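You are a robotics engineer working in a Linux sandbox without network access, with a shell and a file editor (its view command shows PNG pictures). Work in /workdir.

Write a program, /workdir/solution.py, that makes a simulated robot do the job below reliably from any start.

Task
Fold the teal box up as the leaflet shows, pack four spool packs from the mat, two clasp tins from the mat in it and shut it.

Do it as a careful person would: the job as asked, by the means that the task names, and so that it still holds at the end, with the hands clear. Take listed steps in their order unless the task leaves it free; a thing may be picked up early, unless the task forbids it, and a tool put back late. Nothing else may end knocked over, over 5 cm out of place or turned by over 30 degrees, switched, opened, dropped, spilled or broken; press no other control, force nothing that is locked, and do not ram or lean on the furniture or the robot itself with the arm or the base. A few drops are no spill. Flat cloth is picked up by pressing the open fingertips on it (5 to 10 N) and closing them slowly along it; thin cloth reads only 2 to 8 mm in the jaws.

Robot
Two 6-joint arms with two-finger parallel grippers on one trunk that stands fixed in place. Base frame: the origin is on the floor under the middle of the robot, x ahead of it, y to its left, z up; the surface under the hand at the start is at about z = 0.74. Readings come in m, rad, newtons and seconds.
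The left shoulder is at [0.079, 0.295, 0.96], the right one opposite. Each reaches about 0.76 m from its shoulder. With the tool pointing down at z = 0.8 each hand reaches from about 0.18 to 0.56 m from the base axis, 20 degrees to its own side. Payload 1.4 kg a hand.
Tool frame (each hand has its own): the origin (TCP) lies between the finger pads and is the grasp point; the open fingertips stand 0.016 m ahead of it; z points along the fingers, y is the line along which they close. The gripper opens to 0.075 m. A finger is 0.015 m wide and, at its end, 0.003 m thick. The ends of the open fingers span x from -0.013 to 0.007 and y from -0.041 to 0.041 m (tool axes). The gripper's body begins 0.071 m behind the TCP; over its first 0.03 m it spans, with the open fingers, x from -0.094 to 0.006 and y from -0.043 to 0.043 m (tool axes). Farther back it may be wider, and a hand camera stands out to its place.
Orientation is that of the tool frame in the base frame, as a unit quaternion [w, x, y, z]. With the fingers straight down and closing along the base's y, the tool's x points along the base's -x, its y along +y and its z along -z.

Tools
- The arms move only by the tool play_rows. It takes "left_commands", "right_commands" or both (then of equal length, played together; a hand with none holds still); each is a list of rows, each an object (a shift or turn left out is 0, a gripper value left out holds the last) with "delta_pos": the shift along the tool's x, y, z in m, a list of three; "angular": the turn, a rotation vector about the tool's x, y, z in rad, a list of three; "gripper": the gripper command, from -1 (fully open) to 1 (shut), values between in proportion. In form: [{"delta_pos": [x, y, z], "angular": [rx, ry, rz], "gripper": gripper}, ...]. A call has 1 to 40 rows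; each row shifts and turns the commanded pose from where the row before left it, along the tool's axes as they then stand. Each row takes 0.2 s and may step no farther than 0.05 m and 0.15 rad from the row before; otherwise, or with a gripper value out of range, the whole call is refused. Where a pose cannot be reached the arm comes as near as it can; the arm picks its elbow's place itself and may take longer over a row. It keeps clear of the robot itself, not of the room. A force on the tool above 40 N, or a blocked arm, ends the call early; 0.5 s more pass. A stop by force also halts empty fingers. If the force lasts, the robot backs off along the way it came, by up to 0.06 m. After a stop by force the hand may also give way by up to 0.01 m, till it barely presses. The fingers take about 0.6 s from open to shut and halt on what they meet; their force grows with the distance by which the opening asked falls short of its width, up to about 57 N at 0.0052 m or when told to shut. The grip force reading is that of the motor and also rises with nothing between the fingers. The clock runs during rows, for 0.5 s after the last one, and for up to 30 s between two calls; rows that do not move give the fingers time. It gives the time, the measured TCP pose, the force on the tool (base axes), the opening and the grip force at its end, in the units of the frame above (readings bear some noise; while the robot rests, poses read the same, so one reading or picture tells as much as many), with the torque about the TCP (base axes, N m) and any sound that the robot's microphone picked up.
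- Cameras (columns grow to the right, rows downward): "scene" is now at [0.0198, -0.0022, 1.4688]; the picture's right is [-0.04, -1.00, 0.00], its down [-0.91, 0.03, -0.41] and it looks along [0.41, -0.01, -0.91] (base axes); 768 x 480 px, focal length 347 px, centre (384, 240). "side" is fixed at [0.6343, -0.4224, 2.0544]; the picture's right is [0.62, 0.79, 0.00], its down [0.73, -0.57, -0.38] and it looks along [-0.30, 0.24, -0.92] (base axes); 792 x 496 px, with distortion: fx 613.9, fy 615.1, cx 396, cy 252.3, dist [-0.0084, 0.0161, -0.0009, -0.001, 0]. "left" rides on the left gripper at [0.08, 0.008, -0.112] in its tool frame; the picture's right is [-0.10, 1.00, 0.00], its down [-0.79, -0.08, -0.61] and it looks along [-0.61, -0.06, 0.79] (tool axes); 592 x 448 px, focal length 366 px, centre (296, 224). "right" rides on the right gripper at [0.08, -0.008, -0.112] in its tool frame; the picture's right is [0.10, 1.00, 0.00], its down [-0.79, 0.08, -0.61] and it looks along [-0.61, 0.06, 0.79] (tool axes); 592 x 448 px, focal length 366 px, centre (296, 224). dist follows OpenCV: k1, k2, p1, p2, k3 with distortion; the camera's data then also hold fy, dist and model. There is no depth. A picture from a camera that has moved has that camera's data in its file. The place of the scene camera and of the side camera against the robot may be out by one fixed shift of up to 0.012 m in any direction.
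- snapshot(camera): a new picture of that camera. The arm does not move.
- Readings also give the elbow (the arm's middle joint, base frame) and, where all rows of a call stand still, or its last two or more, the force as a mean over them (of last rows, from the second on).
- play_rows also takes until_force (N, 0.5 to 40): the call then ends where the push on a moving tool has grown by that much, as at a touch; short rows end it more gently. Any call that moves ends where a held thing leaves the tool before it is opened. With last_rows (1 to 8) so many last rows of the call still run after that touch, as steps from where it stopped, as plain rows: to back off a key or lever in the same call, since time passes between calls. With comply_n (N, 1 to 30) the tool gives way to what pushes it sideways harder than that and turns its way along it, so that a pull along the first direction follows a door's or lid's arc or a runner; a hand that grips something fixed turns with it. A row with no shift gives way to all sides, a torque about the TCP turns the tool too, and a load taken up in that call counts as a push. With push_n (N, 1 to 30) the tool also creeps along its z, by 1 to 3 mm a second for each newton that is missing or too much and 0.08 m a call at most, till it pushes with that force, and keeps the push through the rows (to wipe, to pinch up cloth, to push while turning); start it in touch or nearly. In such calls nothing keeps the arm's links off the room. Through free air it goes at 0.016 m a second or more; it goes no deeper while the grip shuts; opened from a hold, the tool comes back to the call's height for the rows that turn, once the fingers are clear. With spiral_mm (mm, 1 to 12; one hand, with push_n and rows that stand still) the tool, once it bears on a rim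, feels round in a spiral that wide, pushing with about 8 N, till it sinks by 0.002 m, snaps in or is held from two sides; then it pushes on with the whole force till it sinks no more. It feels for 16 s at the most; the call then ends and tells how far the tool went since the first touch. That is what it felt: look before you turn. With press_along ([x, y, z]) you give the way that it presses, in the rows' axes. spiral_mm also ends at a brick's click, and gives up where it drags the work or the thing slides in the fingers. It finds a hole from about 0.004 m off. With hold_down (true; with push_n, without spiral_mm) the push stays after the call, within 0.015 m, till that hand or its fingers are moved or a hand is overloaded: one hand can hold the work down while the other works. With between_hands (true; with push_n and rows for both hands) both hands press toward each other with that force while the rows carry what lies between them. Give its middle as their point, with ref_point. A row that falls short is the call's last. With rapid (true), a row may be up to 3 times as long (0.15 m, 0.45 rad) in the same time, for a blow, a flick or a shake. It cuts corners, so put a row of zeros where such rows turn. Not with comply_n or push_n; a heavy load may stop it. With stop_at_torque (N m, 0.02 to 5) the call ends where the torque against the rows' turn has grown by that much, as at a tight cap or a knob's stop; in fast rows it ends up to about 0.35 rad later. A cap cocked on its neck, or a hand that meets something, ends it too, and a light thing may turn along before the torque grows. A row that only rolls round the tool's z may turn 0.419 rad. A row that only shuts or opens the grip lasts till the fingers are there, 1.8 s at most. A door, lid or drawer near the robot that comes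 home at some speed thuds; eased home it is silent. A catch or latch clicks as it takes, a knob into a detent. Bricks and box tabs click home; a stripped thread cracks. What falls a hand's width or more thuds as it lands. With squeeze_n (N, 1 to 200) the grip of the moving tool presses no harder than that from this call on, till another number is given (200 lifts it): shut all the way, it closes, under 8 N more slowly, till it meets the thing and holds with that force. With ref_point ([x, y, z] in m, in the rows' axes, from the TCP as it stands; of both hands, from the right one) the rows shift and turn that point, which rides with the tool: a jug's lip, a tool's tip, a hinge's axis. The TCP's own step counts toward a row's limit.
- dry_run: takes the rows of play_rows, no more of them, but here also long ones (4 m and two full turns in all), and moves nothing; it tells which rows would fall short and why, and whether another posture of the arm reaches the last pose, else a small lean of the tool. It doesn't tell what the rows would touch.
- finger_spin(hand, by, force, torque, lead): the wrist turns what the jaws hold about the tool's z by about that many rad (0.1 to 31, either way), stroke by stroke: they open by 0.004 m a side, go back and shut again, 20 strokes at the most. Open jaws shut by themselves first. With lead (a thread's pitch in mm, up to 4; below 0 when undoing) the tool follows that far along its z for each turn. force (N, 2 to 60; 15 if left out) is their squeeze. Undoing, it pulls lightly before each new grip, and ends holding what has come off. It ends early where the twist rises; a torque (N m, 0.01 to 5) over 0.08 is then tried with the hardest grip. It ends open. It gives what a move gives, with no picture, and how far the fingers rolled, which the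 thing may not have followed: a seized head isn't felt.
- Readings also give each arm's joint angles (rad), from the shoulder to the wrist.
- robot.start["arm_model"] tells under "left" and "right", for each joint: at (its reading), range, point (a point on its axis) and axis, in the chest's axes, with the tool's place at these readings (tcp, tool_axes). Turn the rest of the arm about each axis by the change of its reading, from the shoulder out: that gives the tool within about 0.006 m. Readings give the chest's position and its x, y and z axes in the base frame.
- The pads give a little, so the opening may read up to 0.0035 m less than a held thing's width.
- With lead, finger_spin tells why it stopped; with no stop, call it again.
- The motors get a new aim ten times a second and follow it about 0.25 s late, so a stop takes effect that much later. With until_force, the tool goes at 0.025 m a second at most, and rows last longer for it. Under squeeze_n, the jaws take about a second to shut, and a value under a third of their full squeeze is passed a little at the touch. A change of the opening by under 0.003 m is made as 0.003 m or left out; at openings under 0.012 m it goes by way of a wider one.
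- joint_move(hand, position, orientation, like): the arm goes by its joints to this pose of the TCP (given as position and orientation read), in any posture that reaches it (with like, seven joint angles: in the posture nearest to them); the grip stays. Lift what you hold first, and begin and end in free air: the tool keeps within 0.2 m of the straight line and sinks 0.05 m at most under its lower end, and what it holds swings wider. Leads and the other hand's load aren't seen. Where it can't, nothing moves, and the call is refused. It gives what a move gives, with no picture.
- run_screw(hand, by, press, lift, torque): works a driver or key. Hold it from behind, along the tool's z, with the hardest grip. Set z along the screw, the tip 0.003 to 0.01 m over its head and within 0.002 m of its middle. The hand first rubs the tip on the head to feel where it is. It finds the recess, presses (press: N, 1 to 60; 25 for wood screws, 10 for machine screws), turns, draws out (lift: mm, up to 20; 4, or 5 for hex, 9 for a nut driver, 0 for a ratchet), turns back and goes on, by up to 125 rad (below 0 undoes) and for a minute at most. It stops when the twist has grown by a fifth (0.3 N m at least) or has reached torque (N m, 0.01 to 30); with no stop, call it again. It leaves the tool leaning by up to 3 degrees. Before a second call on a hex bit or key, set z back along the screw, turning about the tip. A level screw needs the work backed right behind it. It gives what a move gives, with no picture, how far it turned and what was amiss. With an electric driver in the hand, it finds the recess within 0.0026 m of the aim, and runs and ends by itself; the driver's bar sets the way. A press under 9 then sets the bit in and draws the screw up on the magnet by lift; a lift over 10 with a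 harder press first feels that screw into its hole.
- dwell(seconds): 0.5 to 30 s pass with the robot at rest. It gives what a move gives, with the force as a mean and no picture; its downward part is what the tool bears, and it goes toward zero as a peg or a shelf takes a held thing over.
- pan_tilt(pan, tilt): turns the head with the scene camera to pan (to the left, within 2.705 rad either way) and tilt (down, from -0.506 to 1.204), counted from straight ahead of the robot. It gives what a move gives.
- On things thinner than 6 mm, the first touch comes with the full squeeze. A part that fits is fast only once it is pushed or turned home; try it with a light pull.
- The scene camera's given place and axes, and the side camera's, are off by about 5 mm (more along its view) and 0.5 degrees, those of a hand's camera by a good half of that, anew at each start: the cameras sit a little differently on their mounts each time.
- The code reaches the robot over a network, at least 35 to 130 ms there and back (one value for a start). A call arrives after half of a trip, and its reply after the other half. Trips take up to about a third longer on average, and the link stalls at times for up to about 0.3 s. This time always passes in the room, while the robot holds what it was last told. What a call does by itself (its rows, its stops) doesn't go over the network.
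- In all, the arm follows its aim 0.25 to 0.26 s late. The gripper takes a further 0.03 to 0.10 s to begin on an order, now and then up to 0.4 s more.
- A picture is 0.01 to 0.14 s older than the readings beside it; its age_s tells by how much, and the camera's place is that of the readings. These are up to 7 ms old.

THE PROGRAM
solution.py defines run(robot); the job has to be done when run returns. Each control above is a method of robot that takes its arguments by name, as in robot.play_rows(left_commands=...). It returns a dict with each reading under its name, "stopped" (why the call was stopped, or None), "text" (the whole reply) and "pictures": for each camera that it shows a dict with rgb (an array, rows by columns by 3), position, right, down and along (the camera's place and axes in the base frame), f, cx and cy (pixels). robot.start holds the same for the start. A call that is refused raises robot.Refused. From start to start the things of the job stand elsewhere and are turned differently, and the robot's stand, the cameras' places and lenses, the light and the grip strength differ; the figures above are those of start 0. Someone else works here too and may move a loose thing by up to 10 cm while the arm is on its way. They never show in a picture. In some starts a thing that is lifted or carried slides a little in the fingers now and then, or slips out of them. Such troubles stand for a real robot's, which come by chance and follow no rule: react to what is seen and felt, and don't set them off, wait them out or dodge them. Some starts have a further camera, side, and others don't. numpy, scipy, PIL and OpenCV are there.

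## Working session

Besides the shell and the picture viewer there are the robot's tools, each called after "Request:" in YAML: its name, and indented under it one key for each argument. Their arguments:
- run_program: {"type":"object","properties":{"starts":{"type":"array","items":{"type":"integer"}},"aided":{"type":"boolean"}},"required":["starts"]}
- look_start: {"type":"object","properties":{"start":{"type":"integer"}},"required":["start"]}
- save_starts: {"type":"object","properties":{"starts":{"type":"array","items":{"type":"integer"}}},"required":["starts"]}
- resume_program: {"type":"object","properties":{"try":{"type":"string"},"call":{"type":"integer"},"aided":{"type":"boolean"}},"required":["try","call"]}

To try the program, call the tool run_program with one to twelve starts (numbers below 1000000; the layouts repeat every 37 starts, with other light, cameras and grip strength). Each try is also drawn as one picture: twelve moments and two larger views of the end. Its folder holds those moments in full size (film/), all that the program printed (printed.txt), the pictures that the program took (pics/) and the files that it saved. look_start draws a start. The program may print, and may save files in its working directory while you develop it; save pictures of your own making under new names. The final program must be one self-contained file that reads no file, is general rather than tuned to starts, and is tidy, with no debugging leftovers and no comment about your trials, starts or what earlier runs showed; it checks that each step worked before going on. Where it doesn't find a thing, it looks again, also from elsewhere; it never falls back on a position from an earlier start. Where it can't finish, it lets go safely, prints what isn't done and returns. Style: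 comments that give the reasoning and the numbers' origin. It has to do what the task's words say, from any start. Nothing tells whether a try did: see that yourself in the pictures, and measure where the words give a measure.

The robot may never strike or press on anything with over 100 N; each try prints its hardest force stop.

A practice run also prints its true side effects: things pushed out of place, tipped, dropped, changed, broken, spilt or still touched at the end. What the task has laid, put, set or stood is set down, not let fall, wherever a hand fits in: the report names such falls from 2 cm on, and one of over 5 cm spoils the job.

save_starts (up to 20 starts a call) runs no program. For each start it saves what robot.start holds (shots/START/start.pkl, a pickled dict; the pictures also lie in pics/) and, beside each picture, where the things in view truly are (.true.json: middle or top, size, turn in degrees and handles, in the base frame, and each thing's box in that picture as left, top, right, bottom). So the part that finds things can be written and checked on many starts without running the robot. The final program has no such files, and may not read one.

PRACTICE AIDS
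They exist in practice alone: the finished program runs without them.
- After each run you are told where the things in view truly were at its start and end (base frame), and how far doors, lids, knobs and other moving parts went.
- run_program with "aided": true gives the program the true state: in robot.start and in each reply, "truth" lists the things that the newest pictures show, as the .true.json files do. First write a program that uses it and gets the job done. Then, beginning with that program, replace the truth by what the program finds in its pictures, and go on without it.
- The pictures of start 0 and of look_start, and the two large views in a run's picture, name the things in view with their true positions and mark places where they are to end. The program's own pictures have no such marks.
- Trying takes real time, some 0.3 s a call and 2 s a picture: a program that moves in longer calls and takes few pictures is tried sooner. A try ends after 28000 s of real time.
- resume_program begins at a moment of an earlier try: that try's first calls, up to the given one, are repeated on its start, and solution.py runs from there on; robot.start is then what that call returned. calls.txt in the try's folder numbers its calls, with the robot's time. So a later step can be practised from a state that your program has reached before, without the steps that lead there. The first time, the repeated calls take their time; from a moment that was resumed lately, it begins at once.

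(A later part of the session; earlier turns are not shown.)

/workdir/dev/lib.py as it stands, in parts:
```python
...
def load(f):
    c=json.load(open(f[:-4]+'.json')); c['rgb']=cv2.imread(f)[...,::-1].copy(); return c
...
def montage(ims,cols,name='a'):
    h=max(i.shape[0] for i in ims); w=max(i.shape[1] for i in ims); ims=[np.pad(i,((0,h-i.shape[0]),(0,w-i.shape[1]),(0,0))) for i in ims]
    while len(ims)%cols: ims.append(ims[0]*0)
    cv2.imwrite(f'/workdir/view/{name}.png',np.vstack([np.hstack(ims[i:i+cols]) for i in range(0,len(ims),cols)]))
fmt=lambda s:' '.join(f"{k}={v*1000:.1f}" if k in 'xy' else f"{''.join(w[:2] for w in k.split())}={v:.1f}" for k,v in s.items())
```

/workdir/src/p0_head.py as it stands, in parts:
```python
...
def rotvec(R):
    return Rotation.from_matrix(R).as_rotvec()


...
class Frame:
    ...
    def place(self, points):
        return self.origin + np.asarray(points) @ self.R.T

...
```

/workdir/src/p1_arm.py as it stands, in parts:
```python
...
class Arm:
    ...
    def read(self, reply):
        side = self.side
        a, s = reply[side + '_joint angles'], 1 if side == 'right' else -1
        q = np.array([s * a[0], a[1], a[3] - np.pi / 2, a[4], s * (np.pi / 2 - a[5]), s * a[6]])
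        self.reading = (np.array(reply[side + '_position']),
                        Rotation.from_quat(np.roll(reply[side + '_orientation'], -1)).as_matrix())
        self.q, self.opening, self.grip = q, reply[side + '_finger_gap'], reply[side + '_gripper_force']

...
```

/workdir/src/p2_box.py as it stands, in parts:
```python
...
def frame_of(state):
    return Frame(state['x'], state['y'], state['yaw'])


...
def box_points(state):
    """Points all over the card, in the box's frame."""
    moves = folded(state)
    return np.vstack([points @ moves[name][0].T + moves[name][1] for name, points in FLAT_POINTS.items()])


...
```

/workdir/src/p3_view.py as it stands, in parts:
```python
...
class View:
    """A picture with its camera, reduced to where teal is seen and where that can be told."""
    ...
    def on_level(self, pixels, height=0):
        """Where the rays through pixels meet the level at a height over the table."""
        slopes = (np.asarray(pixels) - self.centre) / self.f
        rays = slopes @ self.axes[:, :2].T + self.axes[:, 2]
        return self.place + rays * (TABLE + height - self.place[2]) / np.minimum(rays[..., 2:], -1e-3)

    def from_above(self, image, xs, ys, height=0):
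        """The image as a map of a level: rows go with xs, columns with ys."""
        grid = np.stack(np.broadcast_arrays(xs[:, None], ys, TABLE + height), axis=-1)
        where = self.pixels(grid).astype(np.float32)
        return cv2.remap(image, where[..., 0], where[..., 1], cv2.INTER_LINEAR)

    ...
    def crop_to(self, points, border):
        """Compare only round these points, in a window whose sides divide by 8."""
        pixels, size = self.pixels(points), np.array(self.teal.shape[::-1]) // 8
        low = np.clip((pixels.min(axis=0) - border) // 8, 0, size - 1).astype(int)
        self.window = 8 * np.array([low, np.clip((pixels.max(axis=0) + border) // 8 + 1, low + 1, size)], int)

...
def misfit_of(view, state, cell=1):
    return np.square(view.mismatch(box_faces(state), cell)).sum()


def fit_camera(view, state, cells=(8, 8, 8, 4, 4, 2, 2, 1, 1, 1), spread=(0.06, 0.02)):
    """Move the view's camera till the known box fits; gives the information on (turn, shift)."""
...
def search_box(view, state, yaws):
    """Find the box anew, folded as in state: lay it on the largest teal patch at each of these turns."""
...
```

```bash
cd /workdir; cat src/p2_box.py src/p3_view.py; cat dev/lib.py dev/d1.py
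```

```text
# ------------------------------------------------------------------------ box

# The box's own frame: origin under the middle of its base, x toward the far side wall,
# y toward the front wall. The blank's measures were taken from close hand pictures.
BOARD = 0.003
SIDE_HINGE, FRONT_HINGE, EAR_HINGE, WING_HINGE = 0.0965, 0.0865, 0.083, 0.092
TOP_HINGE, INNER_HINGE, INNER_END = 0.1396, 0.1463, 0.1973
LID_HINGE, FLAP_HINGE = -0.14, -0.303
WALL, WING, FLAP, LID = 0.053, 0.0447, 0.0443, LID_HINGE - FLAP_HINGE
ENDS = {'near': -1, 'far': 1}

# outline: flat corners (x, y); cut: for each edge from that corner on, whether it is a cut edge
Panel = namedtuple('Panel', 'parent hinge outward outline cut')


def make_panels():
    def panel(parent, hinge, outward, corners, mirror=(1, 1)):
        corners = np.array(corners, float)
        return Panel(parent, np.r_[np.multiply(hinge, mirror), BOARD / 2], np.r_[np.multiply(outward, mirror), 0],
                     corners[:, :2] * mirror, corners[:, 2] > 0)

    def strip(parent, y0, y1, half0, half1, cut_end=0, cut_sides=1):
        return panel(parent, (0, y0), (0, np.sign(y1 - y0)),
                     [(half0, y0, cut_sides), (half1, y1, cut_end), (-half1, y1, cut_sides), (-half0, y0, 0)])

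    panels = {'base': strip(None, -FRONT_HINGE, FRONT_HINGE, SIDE_HINGE, SIDE_HINGE, cut_sides=0),
              'front wall': strip('base', FRONT_HINGE, TOP_HINGE, 0.098, 0.098),
              'wall top': strip('front wall', TOP_HINGE, INNER_HINGE, 0.0935, 0.0935),
              'inner wall': strip('wall top', INNER_HINGE, INNER_END, 0.0935, 0.0906, cut_end=1),
              'back wall': strip('base', -FRONT_HINGE, LID_HINGE, SIDE_HINGE, SIDE_HINGE),
              'lid': strip('back wall', LID_HINGE, FLAP_HINGE, 0.093, 0.093, cut_sides=0),
              'flap': strip('lid', FLAP_HINGE, FLAP_HINGE - FLAP, 0.0876, 0.0757, cut_end=1)}
    for end, s in ENDS.items():
        panels[end + ' wall'] = panel('base', (SIDE_HINGE, 0), (1, 0), [
            (SIDE_HINGE, -0.0835, 0), (0.1495, -0.0835, 1), (0.1495, 0.0835, 0), (SIDE_HINGE, 0.0835, 0)], (s, 1))
        for which, t in (('front', 1), ('back', -1)):
            panels[f'{end} {which} ear'] = panel(end + ' wall', (0.12, EAR_HINGE), (0, 1), [
                (0.0995, EAR_HINGE, 1), (0.0995, 0.1424, 1), (0.1375, 0.1424, 1), (0.1475, 0.124, 1),
                (0.1475, EAR_HINGE, 0)], (s, t))
        panels[end + ' wing'] = panel('lid', (WING_HINGE, -0.236), (1, 0), [
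            (WING_HINGE, -0.146, 1), (0.101, -0.1474, 1), (0.110, -0.153, 1), (0.1194, -0.164, 1),
            (0.1367, -0.1946, 1), (0.1367, -0.2778, 1), (WING_HINGE, -0.2954, 0)], (s, 1))
        panels[end + ' tab'] = panel('inner wall', (0.053, INNER_END), (0, 1), [
            (0.0355, INNER_END, 1), (0.038, 0.2002, 1), (0.069, 0.2002, 1), (0.071, INNER_END, 0)], (s, 1))
    return panels


PANELS = make_panels()
# A state of the box is a dict: 'x', 'y', 'yaw', and each panel's angle (0 if left out).


def frame_of(state):
    return Frame(state['x'], state['y'], state['yaw'])


def folded(state):
    """For each panel, (R, t) that take its flat points to where they are in the box's frame."""
    moves = {None: (np.eye(3), np.zeros(3))}
    for name, panel in PANELS.items():
        R0, t0 = moves[panel.parent]
        R = turn(cross(panel.outward, UP), state.get(name, 0))
        moves[name] = (R0 @ R, t0 + R0 @ (panel.hinge - R @ panel.hinge))
    return moves


def surface_grid(outline, step=0.014):
    """Points along a flat outline and within it."""
    rim = [np.linspace(a, b, int(np.linalg.norm(b - a) / step) + 1, endpoint=False)
           for a, b in zip(outline, np.roll(outline, -1, axis=0))]
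    grid = product(*(np.arange(lo + step, hi, step) for lo, hi in zip(outline.min(axis=0), outline.max(axis=0))))
    contour = outline.astype(np.float32)
    points = np.vstack(rim + [p for p in grid if cv2.pointPolygonTest(contour, p, False) > 0])
    return np.c_[points, np.full(len(points), BOARD / 2)]


FLAT_POINTS = {name: surface_grid(panel.outline) for name, panel in PANELS.items()}


def box_points(state):
    """Points all over the card, in the box's frame."""
    moves = folded(state)
    return np.vstack([points @ moves[name][0].T + moves[name][1] for name, points in FLAT_POINTS.items()])


def box_faces(state):
    """For each panel in the base frame: its corners at mid-board, its normal and its cut edges."""
    frame, moves, faces = frame_of(state), folded(state), []
    for name, panel in PANELS.items():
        R, t = moves[name]
        faces.append((frame.place(panel.outline @ R[:, :2].T + R[:, 2] * BOARD / 2 + t), frame.R @ R[:, 2], panel.cut))
    return faces


# --------------------------------------------------------------------- seeing

def tealness(rgb):
    """About 0.6 on the card's faces, lit or shaded; about 0 on its brown cut edges and on all else."""
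    r, g, b = np.moveaxis(rgb.astype(np.float32), -1, 0)
    return (g + b - 2 * r) / (r + g + b + 30)


def disc(radius):
    return cv2.getStructuringElement(cv2.MORPH_ELLIPSE, (2 * radius + 1, 2 * radius + 1))


def in_front(points, near=0.02):
    """The part of a polygon (camera frame) that lies ahead of the camera."""
    if points[:, 2].min() >= near:
        return points
    kept = []
    for a, b in zip(points, np.roll(points, -1, axis=0)):
        if a[2] >= near:
            kept.append(a)
        if (a[2] < near) != (b[2] < near):
            kept.append(a + (b - a) * (near - a[2]) / (b[2] - a[2]))
    return np.array(kept).reshape(-1, 3)


def back_to_front(faces, eye):
    """The order in which to paint panels: one that lies wholly behind another's plane comes first."""
    normals = np.array([n for _, n, _ in faces])
    middles = np.array([corners.mean(axis=0) for corners, _, _ in faces])
    normals *= np.sign(((eye - middles) * normals).sum(axis=1))[:, None]
    heights = [corners @ normals.T - (middles * normals).sum(axis=1) for corners, _, _ in faces]
    behind = np.array([h.max(axis=0) < BOARD for h in heights])
    ahead = np.array([h.min(axis=0) > -BOARD for h in heights])
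    before = (behind & ~ahead) | (ahead & ~behind).T
    waits = (before & ~before.T).astype(float)
    urge, order = waits.sum(axis=0) - 0.1 * np.linalg.norm(middles - eye, axis=1), []
    for _ in faces:
        order.append(urge.argmin())
        urge -= waits[order[-1]]
        urge[order[-1]] = np.inf
    return order


class View:
    """A picture with its camera, reduced to where teal is seen and where that can be told."""

    FINE = 3  # the model is drawn this much finer than the picture, for sub-pixel edges

    def __init__(self, picture, place=None, axes=None, shrink=1):
        self.rgb = cv2.resize(picture['rgb'], None, fx=1 / shrink, fy=1 / shrink, interpolation=cv2.INTER_AREA)
        self.f, self.centre = picture['f'] / shrink, np.array([picture['cx'], picture['cy']]) / shrink - 0.5
        self.place = np.array(picture['position']) if place is None else place
        given = np.array([picture['right'], picture['down'], picture['along']]).T
        self.axes = Rotation.from_matrix(given).as_matrix() if axes is None else axes
        teal = tealness(self.rgb)
        full = np.median(teal[teal > 0.3]) if (teal > 0.3).sum() > 200 else 0.6
        self.teal = np.clip(teal / (0.8 * full), 0, 1)
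        # Broad dark patches may be fingers in front of the card: they tell nothing.
        dark = ((self.rgb.max(axis=2) < 90) & (self.teal < 0.5)).astype(np.uint8)
        self.known = 1 - cv2.dilate(cv2.morphologyEx(dark, cv2.MORPH_OPEN, disc(3)), disc(2)).astype(np.float32)
        self.window = np.array([[0, 0], self.teal.shape[::-1]])

    def pixels(self, points):
        seen = (points - self.place) @ self.axes
        return self.centre + self.f * seen[..., :2] / np.maximum(seen[..., 2:], 0.01)

    def on_level(self, pixels, height=0):
        """Where the rays through pixels meet the level at a height over the table."""
        slopes = (np.asarray(pixels) - self.centre) / self.f
        rays = slopes @ self.axes[:, :2].T + self.axes[:, 2]
        return self.place + rays * (TABLE + height - self.place[2]) / np.minimum(rays[..., 2:], -1e-3)

    def from_above(self, image, xs, ys, height=0):
        """The image as a map of a level: rows go with xs, columns with ys."""
        grid = np.stack(np.broadcast_arrays(xs[:, None], ys, TABLE + height), axis=-1)
        where = self.pixels(grid).astype(np.float32)
        return cv2.remap(image, where[..., 0], where[..., 1], cv2.INTER_LINEAR)

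    def hide_balls(self, centres, radii):
        depths = (centres - self.place) @ self.axes[:, 2]
        for pixel, radius, depth in zip(self.pixels(centres), radii, depths):
            if depth > 0.05 and abs(pixel).max() < 3000:
                cv2.circle(self.known, pixel.astype(int).tolist(), int(self.f * radius / depth * 1.2) + 2, 0, -1)

    def hide_polygon(self, corners):
        seen = in_front((corners - self.place) @ self.axes)
        if len(seen):
            cv2.fillPoly(self.known, [(self.centre + self.f * seen[:, :2] / seen[:, 2:]).astype(np.int32)], 0)

    def crop_to(self, points, border):
        """Compare only round these points, in a window whose sides divide by 8."""
        pixels, size = self.pixels(points), np.array(self.teal.shape[::-1]) // 8
        low = np.clip((pixels.min(axis=0) - border) // 8, 0, size - 1).astype(int)
        self.window = 8 * np.array([low, np.clip((pixels.max(axis=0) + border) // 8 + 1, low + 1, size)], int)

    def part(self, image):
        (x0, y0), (x1, y1) = self.window
        return image[y0:y1, x0:x1]

    def draw(self, faces):
        """The box as this camera would see it: 1 on its faces, 0 on cut edges and elsewhere."""
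        size = self.window[1] - self.window[0]
        canvas = np.zeros(size[::-1] * self.FINE, np.uint8)
        origin = (self.centre - self.window[0] + 0.5) * self.FINE - 0.5

        def paint(polygon, value):
            polygon = in_front(polygon)
            if len(polygon):
                pixels = origin + self.f * self.FINE * polygon[:, :2] / polygon[:, 2:]
                cv2.fillConvexPoly(canvas, (pixels * 16).round().astype(np.int32), value, cv2.LINE_8, 4)

        for k in back_to_front(faces, self.place):
            corners, normal, cut = faces[k]
            corners, half = (corners - self.place) @ self.axes, normal @ self.axes * BOARD / 2
            half = -half if half @ corners[0] > 0 else half
            paint(corners - half, 255)
            for a, b in zip(corners[cut], np.roll(corners, -1, axis=0)[cut]):
                facing = cross(b - a, half)
                if (facing @ a) * (facing @ (a - corners.mean(axis=0))) < 0:
                    paint(np.array([a - half, b - half, b + half, a + half]), 0)
            paint(corners + half, 255)
        return cv2.resize(canvas, size.tolist(), interpolation=cv2.INTER_AREA).astype(np.float32) / 255

    def mismatch(self, faces, cell):
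        """Drawing less picture, blurred over cells of that many pixels."""
        miss = (self.draw(faces) - self.part(self.teal)) * self.part(self.known)
        miss = cv2.resize(miss, None, fx=1 / cell, fy=1 / cell, interpolation=cv2.INTER_AREA)
        return cv2.GaussianBlur(miss, (0, 0), 0.8).ravel()

    def overlap(self, state):
        """The share of the model's faces that is seen teal, and their area in pixels."""
        drawn = self.draw(box_faces(state)) * self.part(self.known)
        return (drawn * self.part(self.teal)).sum() / (drawn.sum() + 1), drawn.sum()


def descend(misfit, pixel, spread, cells):
    """Gauss-Newton from coarse to fine for small changes of some values.

    misfit(changes, cell) gives the residuals, pixel the change of each value that moves its
    edges by about a pixel, spread how far it is expected to be off. Gives changes and their
    information matrix; 0.5 is the residuals' noise, allowing for their being blurred together.
    """
    x, prior = np.zeros(len(pixel)), np.diag(1 / np.square(spread))
    for cell in cells:
        J = np.array([(misfit(x + step, cell) - misfit(x - step, cell)) / (2 * step.sum())
                      for step in np.diag(pixel) * cell * 0.6]).T / 0.5
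        information = J.T @ J + prior
        step = np.linalg.solve(information, J.T @ misfit(x, cell) / 0.5 + prior @ x)
        x -= step / max(1, abs(step / pixel).max() / (3 * cell))
    return x, information


def fit_box(view, state, spreads, cells=(4, 4, 2, 2, 1, 1)):
    """The state with the named values fitted to the picture."""
    names = list(spreads)
    scale = np.linalg.norm(frame_of(state).origin - view.place) / view.f  # m per pixel
    reach = {'yaw': 0.2, 'back wall': 0.15, 'lid': 0.15, 'front wall': 0.08}  # from the axis to the farthest edge
    pixel = np.array([scale if name in 'xy' else np.degrees(scale / reach.get(name, 0.05)) for name in names])

    def changed(changes):
        return {**state, **{name: state.get(name, 0) + change for name, change in zip(names, changes)}}

    changes, _ = descend(lambda changes, cell: view.mismatch(box_faces(changed(changes)), cell),
                         pixel, list(spreads.values()), cells)
    return changed(changes)


def misfit_of(view, state, cell=1):
    return np.square(view.mismatch(box_faces(state), cell)).sum()


def fit_camera(view, state, cells=(8, 8, 8, 4, 4, 2, 2, 1, 1, 1), spread=(0.06, 0.02)):
    """Move the view's camera till the known box fits; gives the information on (turn, shift)."""
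    faces, place, axes = box_faces(state), view.place, view.axes
    depth = place[2] - TABLE

    def misfit(changes, cell):
        view.axes, view.place = axes @ spin(changes[:3]), place + changes[3:]
        return view.mismatch(faces, cell)

    changes, information = descend(misfit, np.repeat([1, depth], 3) / view.f, np.repeat(spread, 3), cells)
    misfit(changes, 8)
    return information


def search_box(view, state, yaws):
    """Find the box anew, folded as in state: lay it on the largest teal patch at each of these turns."""
    patches = cv2.morphologyEx(((view.teal > 0.5) * view.known).astype(np.uint8), cv2.MORPH_CLOSE, disc(1))
    count, _, stats, centres = cv2.connectedComponentsWithStats(patches)
    if count < 2:
        return None
    middle = view.on_level(centres[1 + stats[1:, cv2.CC_STAT_AREA].argmax()])
    view.crop_to(middle + 0.4 * np.array([X, -X, Y, -Y]), 0)
    offset, tries = box_points(state).mean(axis=0), []
    for yaw in yaws:
        x, y, _ = middle - turn(UP, yaw) @ offset
        tries.append(fit_box(view, {**state, 'x': x, 'y': y, 'yaw': yaw}, {'x': 0.1, 'y': 0.1, 'yaw': 30}, (8, 8, 8)))
    return fit_box(view, min(tries, key=lambda found: misfit_of(view, found, 4)), {'x': 0.1, 'y': 0.1, 'yaw': 30})

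import glob,json,pickle,time,sys,os
for f in sorted(glob.glob('/workdir/src/p[0-8]*.py')): exec(compile(open(f).read(),f,'exec'))
np.set_printoptions(precision=3,suppress=True,linewidth=200)
def load(f):
    c=json.load(open(f[:-4]+'.json')); c['rgb']=cv2.imread(f)[...,::-1].copy(); return c
def overlay(v,state,z=2):
    im=v.part(v.rgb)[...,::-1].copy(); d=v.draw(box_faces(state)); k=v.part(v.known)
    m=(d-v.part(v.teal))*k; e=np.dstack([128-m*127,128-abs(m)*127,128+m*127])*(0.5+0.5*k[...,None])
    return cv2.resize(np.hstack([im,e.astype(np.uint8)]),None,fx=z,fy=z,interpolation=cv2.INTER_NEAREST)
def montage(ims,cols,name='a'):
    h=max(i.shape[0] for i in ims); w=max(i.shape[1] for i in ims); ims=[np.pad(i,((0,h-i.shape[0]),(0,w-i.shape[1]),(0,0))) for i in ims]
    while len(ims)%cols: ims.append(ims[0]*0)
    cv2.imwrite(f'/workdir/view/{name}.png',np.vstack([np.hstack(ims[i:i+cols]) for i in range(0,len(ims),cols)]))
fmt=lambda s:' '.join(f"{k}={v*1000:.1f}" if k in 'xy' else f"{''.join(w[:2] for w in k.split())}={v:.1f}" for k,v in s.items())
import pickle
def run(robot):
    rig=Rig(robot); rig.swing({s:[PARKED[s]] for s in SIDES}); robot.pan_tilt(pan=-0.15,tilt=1.08)
    pic=robot.snapshot(camera='scene')['pictures']['scene']; v=View(pic); box=search_box(v,{},range(-180,180,30)); print(box); log=[('scene',pic)]
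    B=frame_of(box); rim=B.place(np.vstack([np.c_[p.outline,np.zeros(len(p.outline))][p.cut] for p in PANELS.values()])); rg=np.random.default_rng(0)
    for side in SIDES:
        arm=rig.arms[side]; n=6000
        p=np.c_[rg.uniform(0.25,0.6,n),rg.uniform(-0.5,0.3,n),TABLE+rg.uniform(0.075,0.15,n)]
        R=(Rotation.from_rotvec(np.c_[rg.uniform(-0.75,0.75,(n,2)),np.zeros(n)])*Rotation.from_rotvec(np.outer(rg.uniform(-np.pi,np.pi,n),UP))).as_matrix()@upright(-X)
        q=arm.rough(p,R); H=hand_balls(0); W=p[:,None]+H[:,:3]@R.transpose(0,2,1)
        ok=(joint_slack(q)>0.15)&((W[...,2]-H[:,3]).min(1)>TABLE+0.065)&((W[...,0]+H[:,3]).max(1)<box['x']+0.18)&((W[...,0]-H[:,3]).min(1)>0.2)
        S=(rim-(p+R@(LENS_PLACE[side]-UP*TIP))[:,None])@(R@LENS_AXES[side]); u=S[...,:2]/np.maximum(S[...,2:],1e-3)
        vis=((abs(u[...,0])<0.75)&(u[...,1]>-0.56)&(u[...,1]<abs(u[...,0])*0.8-0.2)&(u[...,1]<0.3)&(S[...,2]<0.5)).sum(1)
        ok&=vis>=12; Q=q[ok]; print(side,len(Q),vis[ok].max()); pick=[Q[vis[ok].argmax()]]
        for k in range(13): pick.append(Q[cdist(Q*[2,2,2,1,1,0.7],np.array(pick)*[2,2,2,1,1,0.7]).min(1).argmax()])
        order=[(0,pick[0])]; rest=list(enumerate(pick))[1:]
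        while rest: k=np.argmin([abs(x-order[-1][1]).max() for _,x in rest]); order.append(rest.pop(k))
        def safe(a,b):
            for t in np.linspace(0,1,15):
                pp,RR=forward(side,a+(b-a)*t)[:2]; w=pp+RR[:,2]*TIP+H[:,:3]@RR.T
                if (w[:,2]-H[:,3]).min()<TABLE+0.055 or (w[:,0]+H[:,3]).max()>box['x']+0.2 or ((w[:,0]-H[:,3]<0.185)&(w[:,2]<0.9)).any(): return False
            return True
        def to(x):
            rig.swing({side:[x] if safe(arm.q_wanted,x) else [np.r_[(x[0]+arm.q_wanted[0])/2,-0.1,0.2,1.4,0,(x[5]+arm.q_wanted[5])/2],x]},gap=0 if len(log)%2 else WIDE)
        for k,x in order:
            to(x); log.append((side,k,arm.q.copy(),arm.q_sent.copy(),arm.opening,robot.snapshot(camera=side)['pictures'][side]))
        if side=='left':
            for dx,lean in((-0.05,15),(0.05,35)):
                pp=np.array([box['x']+dx,box['y']+0.35,TABLE+0.09]); x=arm.rough(pp,upright(-X,lean))
                if joint_slack(x)>0: rig.swing({side:[np.r_[x[0],-0.1,0.2,1.4,0,0],x]},gap=WIDE); log.append(('item',0,arm.q.copy(),arm.q_sent.copy(),arm.opening,robot.snapshot(camera=side)['pictures'][side]))
        to(PARKED[side])
    pickle.dump(log,open('log.pkl','wb'))
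```

```bash
cd /workdir; mkdir -p /tmp/w; cat > dev/c1.py <<'E'
exec(open('/workdir/dev/lib.py').read())
class FA(Arm):
    def __init__(s,side): s.side=side; s.errors=np.zeros(15)
def loadlog(n):
    return pickle.load(open(f'/workdir/runs/097_start{n}/log.pkl','rb'))
if __name__=='__main__':
    n=int(sys.argv[1]); log=loadlog(n); v=View(log[0][1]); box=search_box(v,{},range(-180,180,30)); print(fmt(box))
    ims=[]
    for e in log[1:]:
        if e[0]=='item': continue
        side,k,q,qs,op,pic=e; a=FA(side); a.q,a.q_sent=q,qs
        ims.append(cv2.resize(pic['rgb'][...,::-1],None,fx=.4,fy=.4,interpolation=cv2.INTER_AREA))
    montage(ims,7)
E
python3 dev/c1.py 16; python3 - <<'E'
import pickle
l=pickle.load(open('/workdir/runs/097_start16/log.pkl','rb')); print({k:v for k,v in l[1][5].items() if k!='rgb'})
E
```

```text
x=519.7 y=-219.4 ya=-25.7
{'position': array([0.3059, 0.1161, 0.8939]), 'right': array([0.8968, 0.4316, 0.0973]), 'down': array([ 0.0663, -0.3485,  0.9349]), 'along': array([ 0.4374, -0.8321, -0.3412]), 'f': 365.7, 'cx': 296.0, 'cy': 224.0, 'age_s': 0.042}
```

View /workdir/view/a.png

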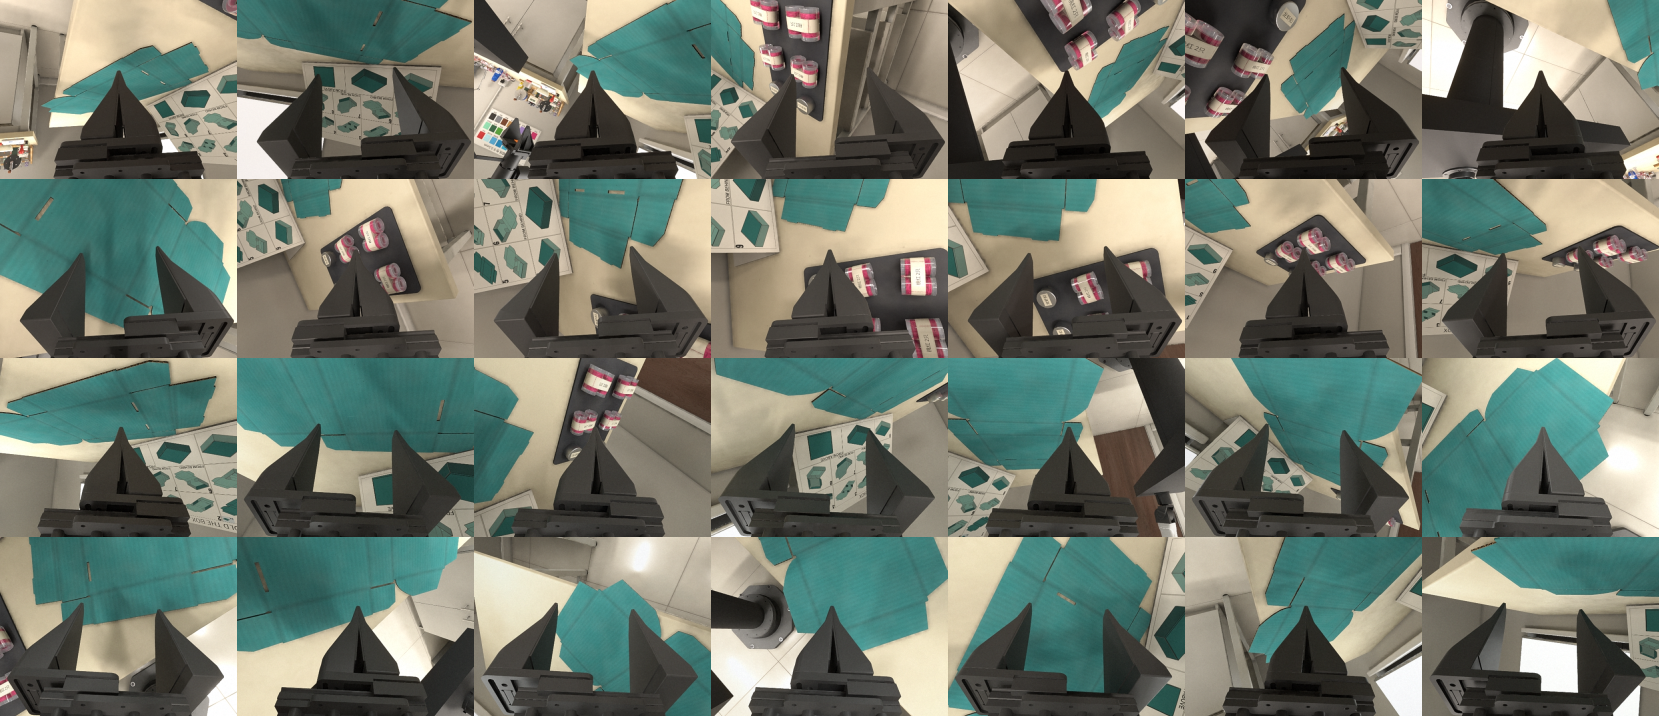

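```bash
cd /workdir; cat > dev/c2.py <<'E'
exec(open('/workdir/dev/lib.py').read())
ims=[]
for n in (0,7,13,16,23,26,29,9):
    log=pickle.load(open(f'/workdir/runs/097_start{n}/log.pkl','rb')); p=log[0][1]
    ims.append(cv2.resize(p['rgb'][...,::-1],None,fx=.75,fy=.75,interpolation=cv2.INTER_AREA))
montage(ims,3)
E
python3 dev/c2.py; python3 -c "
import json
for t in json.load(open('/workdir/shots/16/pics/000_scene.true.json')): print(t)" | cut -c1-330 | head -24
```

```text
time_s
things
```

View /workdir/view/a.png

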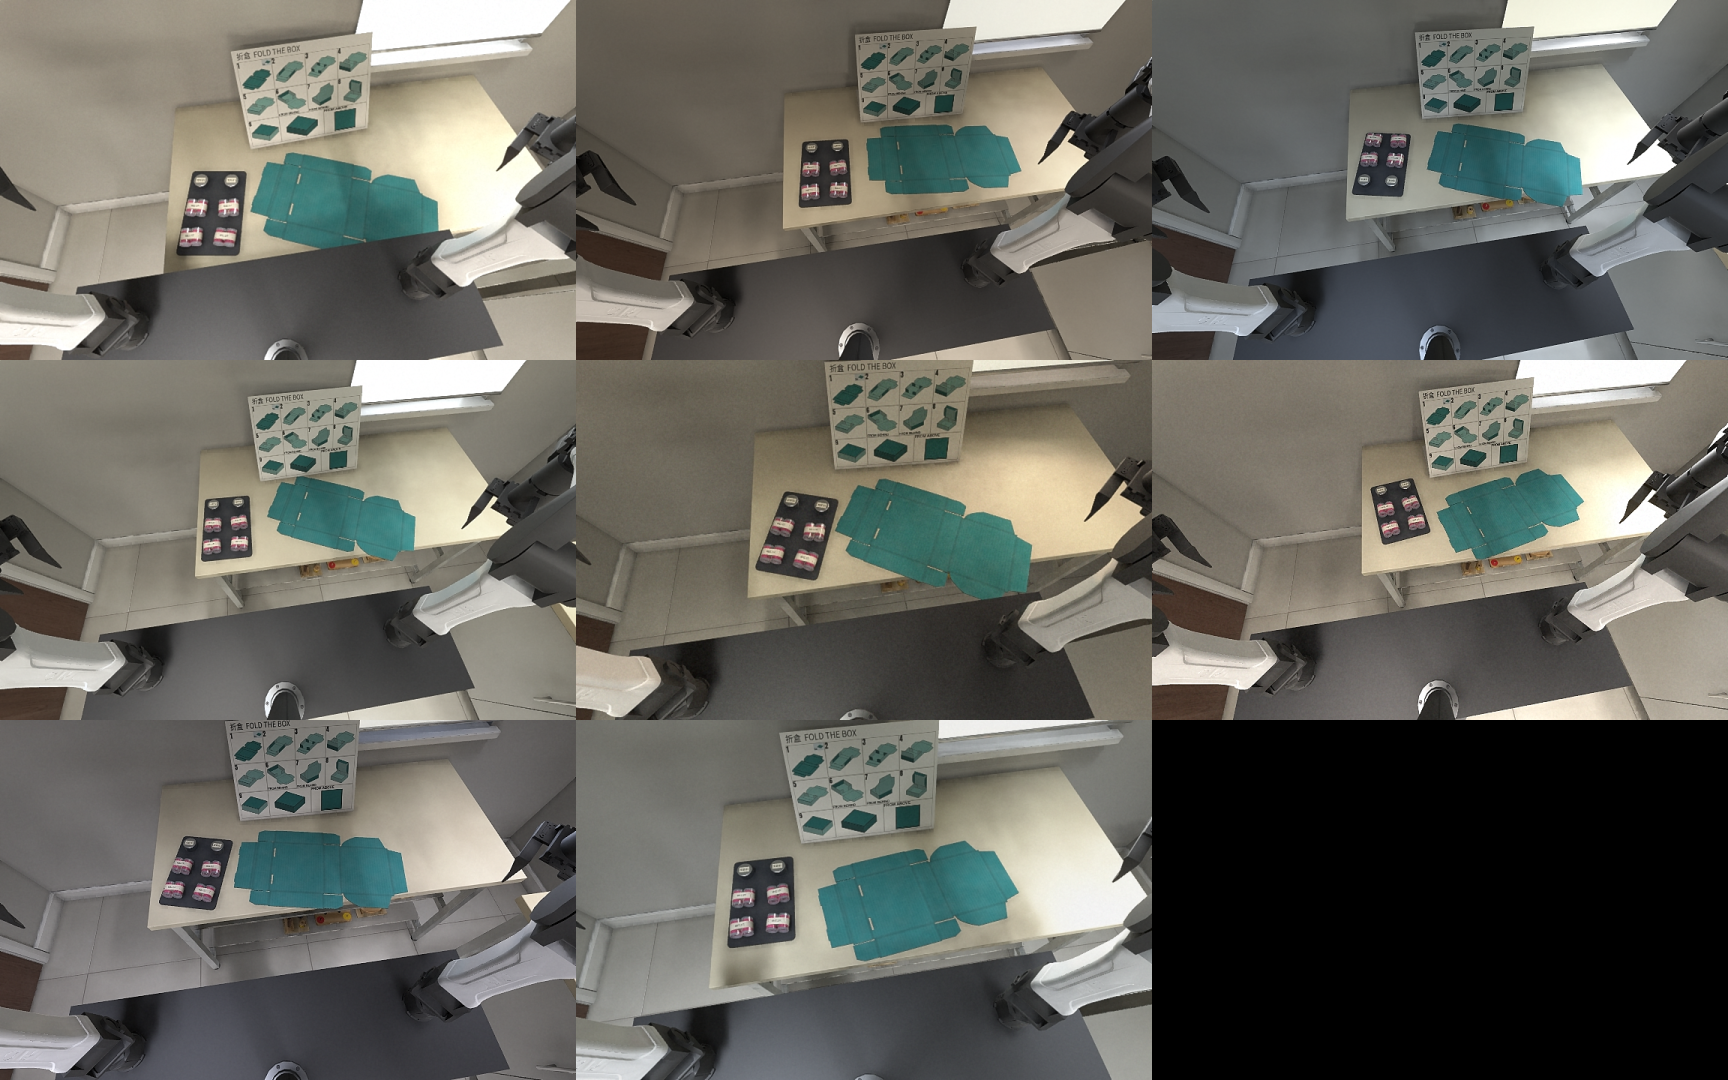

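```bash
cd /workdir; python3 -c "
import json
for t in json.load(open('/workdir/shots/16/pics/000_scene.true.json'))['things']:
    if 'teal box ' not in t['name'] or 'wall top' in t['name']: print(t)" | cut -c1-330 | head -24; cat dev/t20.py | head -40
```

```text
{'name': 'teal box', 'centre': [0.532, -0.23, 0.741], 'size': [0.193, 0.173, 0.003], 'yaw': 155.0, 'tilt': 0, 'foot_top_z': [0.74, 0.743], 'box': [368, 151, 433, 208]}
{'name': 'spool pack', 'centre': [0.422, 0.094, 0.759], 'size': [0.058, 0.044, 0.029], 'yaw': -97.0, 'tilt': 0, 'foot_top_z': [0.745, 0.774], 'box': [282, 224, 306, 244]}
{'name': 'spool pack', 'centre': [0.513, 0.185, 0.759], 'size': [0.058, 0.044, 0.029], 'yaw': -94.0, 'tilt': 0, 'foot_top_z': [0.745, 0.774], 'box': [242, 202, 266, 223]}
{'name': 'spool pack', 'centre': [0.51, 0.091, 0.759], 'size': [0.058, 0.044, 0.029], 'yaw': -86.0, 'tilt': 0, 'foot_top_z': [0.745, 0.774], 'box': [277, 196, 302, 215]}
{'name': 'spool pack', 'centre': [0.425, 0.187, 0.759], 'size': [0.058, 0.044, 0.029], 'yaw': -88.0, 'tilt': 0, 'foot_top_z': [0.745, 0.774], 'box': [244, 231, 270, 254]}
{'name': 'clasp tin', 'centre': [0.601, 0.182, 0.756], 'size': [0.043, 0.043, 0.023], 'yaw': -92.0, 'tilt': 0, 'foot_top_z': [0.745, 0.768], 'box': [242, 178, 261, 195]}
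{'name': 'clasp tin', 'centre': [0.598, 0.088, 0.756], 'size': [0.043, 0.043, 0.023], 'yaw': -92.0, 'tilt': 0, 'foot_top_z': [0.745, 0.768], 'box': [277, 171, 294, 188]}
{'name': 'mat', 'centre': [0.512, 0.138, 0.742], 'size': [0.176, 0.27, 0.005], 'yaw': -92.0, 'tilt': 0, 'foot_top_z': [0.74, 0.745], 'box': [238, 167, 314, 264]}
{'name': 'teal box wall top', 'centre': [0.593, -0.1, 0.741], 'moves': 'turns', 'axis': [0.9, -0.43, 0.0], 'pivot': [0.591, -0.104, 0.741], 'now': -0.0, 'shut_open': [90.0, 0.0], 'box': [344, 144, 359, 196]}
import json,glob,numpy as np
for n in range(37):
    th={}
    for f in glob.glob(f'/workdir/shots/{n}/pics/*.true.json'):
        for t in json.load(open(f))['things']: th[t['name'],tuple(t.get('centre',t.get('top',[])))]=t
    T=list(th.values()); g=lambda k:[t for t in T if t['name']==k]
    b=g('teal box'); m=[t for t in T if 'mat' in t['name']]; l=[t for t in T if 'leaf' in t['name']]
    it=np.array([t['centre'] for t in g('spool pack')+g('clasp tin')])
    f=lambda t:'(%.0f %.0f %.0f)'%(t[0]['centre'][0]*1000,t[0]['centre'][1]*1000,(t[0].get('yaw',0)+90)%180-90) if t else '-'
    print(n,'box',f(b),'mat',f(m),'leaf',f(l),'items',len(it),'x %.0f..%.0f y %.0f..%.0f'%(it[:,0].min()*1e3,it[:,0].max()*1e3,it[:,1].min()*1e3,it[:,1].max()*1e3),'side' if glob.glob(f'/workdir/shots/{n}/pics/*side.png') else '')
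print(set(t['name'] for t in T)); print(g('spool pack')[0],g('clasp tin')[0],l[:1],m[:1])
```

```bash
cd /workdir; cat > dev/c3.py <<'E'
exec(open('/workdir/dev/lib.py').read())
ims=[]
for n in (0,7,13,16,23,26,29,9):
    log=pickle.load(open(f'/workdir/runs/097_start{n}/log.pkl','rb')); v=View(log[0][1]); box=search_box(v,{},range(-180,180,30))
    v.crop_to(frame_of(box).place(box_points(box)),8); p0,a0=v.place,v.axes; m0=misfit_of(v,box); fit_camera(v,box,(2,2,1,1,1),(0.009,0.007))
    xs,ys=np.arange(0.95,0.15,-0.002),np.arange(0.45,-0.75,-0.002)
    M=v.from_above(v.rgb,xs,ys); ims.append(M[...,::-1].copy())
    G=cv2.GaussianBlur(M.astype(np.float32),(0,0),1.0); st=np.abs(G[4:]-G[:-4]).sum(2); sel=abs(ys-box['y'])<0.38
    sc=np.median(st[:,sel],axis=1); pk=[(round(xs[i+2],3),int(sc[i])) for i in range(1,len(sc)-1) if sc[i]>=sc[i-1] and sc[i]>sc[i+1] and sc[i]>12]
    k,lab,stats,cen=cv2.connectedComponentsWithStats((v.teal>0.5).astype(np.uint8)); big=1+stats[1:,4].argmax()
    B=[v.on_level(np.argwhere(lab==j)[:,::-1]) for j in range(1,k) if j!=big and stats[j,4]>40]
    B=sorted(B,key=lambda b:b[:,0].min())[:3]
    print(n,fmt(box),(v.place-p0)*1000,np.degrees(rotvec(a0.T@v.axes)),'%.0f->%.0f'%(m0,misfit_of(v,box)),[(float(a),b) for a,b in pk]); print('   ',[(int(b[:,0].min()*1e3),int(b[:,1].mean()*1e3)) for b in B])
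montage(ims,3)
E
python3 dev/c3.py
```

```text
0 x=329.6 y=-158.6 ya=-22.6 [-14.052   0.338   2.428] [ 0.844 -0.17   0.155] 231->116 [(0.834, 16), (0.81, 23), (0.802, 16), (0.796, 17), (0.786, 12), (0.768, 22), (0.758, 14), (0.7, 12), (0.686, 21), (0.582, 17), (0.578, 17), (0.574, 17), (0.57, 16), (0.554, 26), (0.546, 16), (0.194, 13), (0.18, 147)]
    [(589, -154), (591, -315), (603, -18)]
7 x=476.1 y=-292.9 ya=-6.5 [-12.898   1.859   7.13 ] [ 0.498 -0.245  0.001] 224->65 [(0.892, 12), (0.808, 24), (0.674, 12), (0.65, 12), (0.276, 93), (0.268, 78), (0.25, 13), (0.244, 12), (0.236, 22), (0.228, 26), (0.212, 20), (0.204, 35), (0.194, 12), (0.184, 183)]
    [(681, -460), (694, -300), (723, -166)]
13 x=477.6 y=-240.1 ya=-20.9 [-16.967  10.074   9.714] [ 0.735  0.148 -0.02 ] 414->45 [(0.928, 13), (0.904, 12), (0.708, 14), (0.704, 14), (0.7, 15), (0.696, 13), (0.688, 14), (0.68, 15), (0.676, 14), (0.316, 45), (0.306, 132), (0.288, 14), (0.282, 14), (0.268, 15), (0.254, 30), (0.244, 12), (0.238, 12), (0.226, 39), (0.214, 16), (0.176, 214)]
    [(706, -396), (718, -236), (748, -104)]
16 x=519.7 y=-219.4 ya=-25.7 [-13.477  13.283   6.84 ] [ 0.604  0.438 -0.09 ] 366->113 [(0.942, 13), (0.932, 16), (0.91, 15), (0.902, 14), (0.86, 36), (0.73, 14), (0.726, 14), (0.722, 13), (0.714, 16), (0.708, 19), (0.698, 13), (0.694, 13), (0.69, 13), (0.684, 12), (0.316, 100), (0.306, 144), (0.294, 13), (0.286, 12), (0.27, 20), (0.256, 25), (0.25, 24), (0.232, 23), (0.224, 37), (0.174, 214)]
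    [(736, -191), (737, -351), (760, -56)]
23 x=433.8 y=-205.8 ya=-30.5 [-1.856 10.27  -0.398] [ 0.228  0.588 -0.023] 184->126 [(0.924, 15), (0.906, 13), (0.828, 14), (0.824, 13), (0.706, 13), (0.694, 19), (0.686, 18), (0.674, 21), (0.664, 21), (0.284, 104), (0.246, 16), (0.224, 15), (0.214, 19), (0.192, 95)]
    [(690, -377), (706, -215), (738, -81)]
26 x=487.8 y=-285.7 ya=13.1 [-13.913  -1.692  10.68 ] [ 0.434 -0.494  0.154] 840->672 [(0.944, 14), (0.932, 16), (0.916, 18), (0.872, 13), (0.862, 17), (0.744, 12), (0.732, 15), (0.72, 21), (0.716, 22), (0.708, 21), (0.69, 14), (0.686, 14), (0.68, 12), (0.328, 81), (0.316, 171), (0.306, 15), (0.3, 15), (0.29, 13), (0.284, 14), (0.278, 23), (0.274, 23), (0.264, 36), (0.254, 26), (0.25, 13), (0.238, 28), (0.23, 44), (0.188, 254)]
    [(744, -271), (746, -431), (765, -136)]
29 x=530.5 y=-120.8 ya=-11.9 [ 6.236 -0.473 -6.849] [-0.104  0.104  0.001] 139->37 [(0.906, 53), (0.776, 15), (0.758, 19), (0.744, 16), (0.738, 17), (0.382, 82), (0.37, 171), (0.36, 60), (0.352, 54), (0.322, 12), (0.31, 12), (0.306, 12), (0.298, 28), (0.294, 29), (0.282, 14), (0.272, 14), (0.264, 39), (0.19, 229)]
    [(769, -303), (779, -142), (814, -8)]
9 x=399.1 y=-149.8 ya=7.2 [-4.871 -6.218  8.256] [ 0.008 -0.525  0.067] 208->94 [(0.932, 53), (0.922, 55), (0.87, 12), (0.866, 13), (0.858, 17), (0.844, 15), (0.84, 14), (0.826, 15), (0.808, 14), (0.774, 45), (0.766, 47), (0.652, 33), (0.638, 88), (0.62, 26), (0.23, 73), (0.218, 30), (0.21, 29), (0.192, 150)]
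    [(654, -256), (658, -95), (685, 40)]
```

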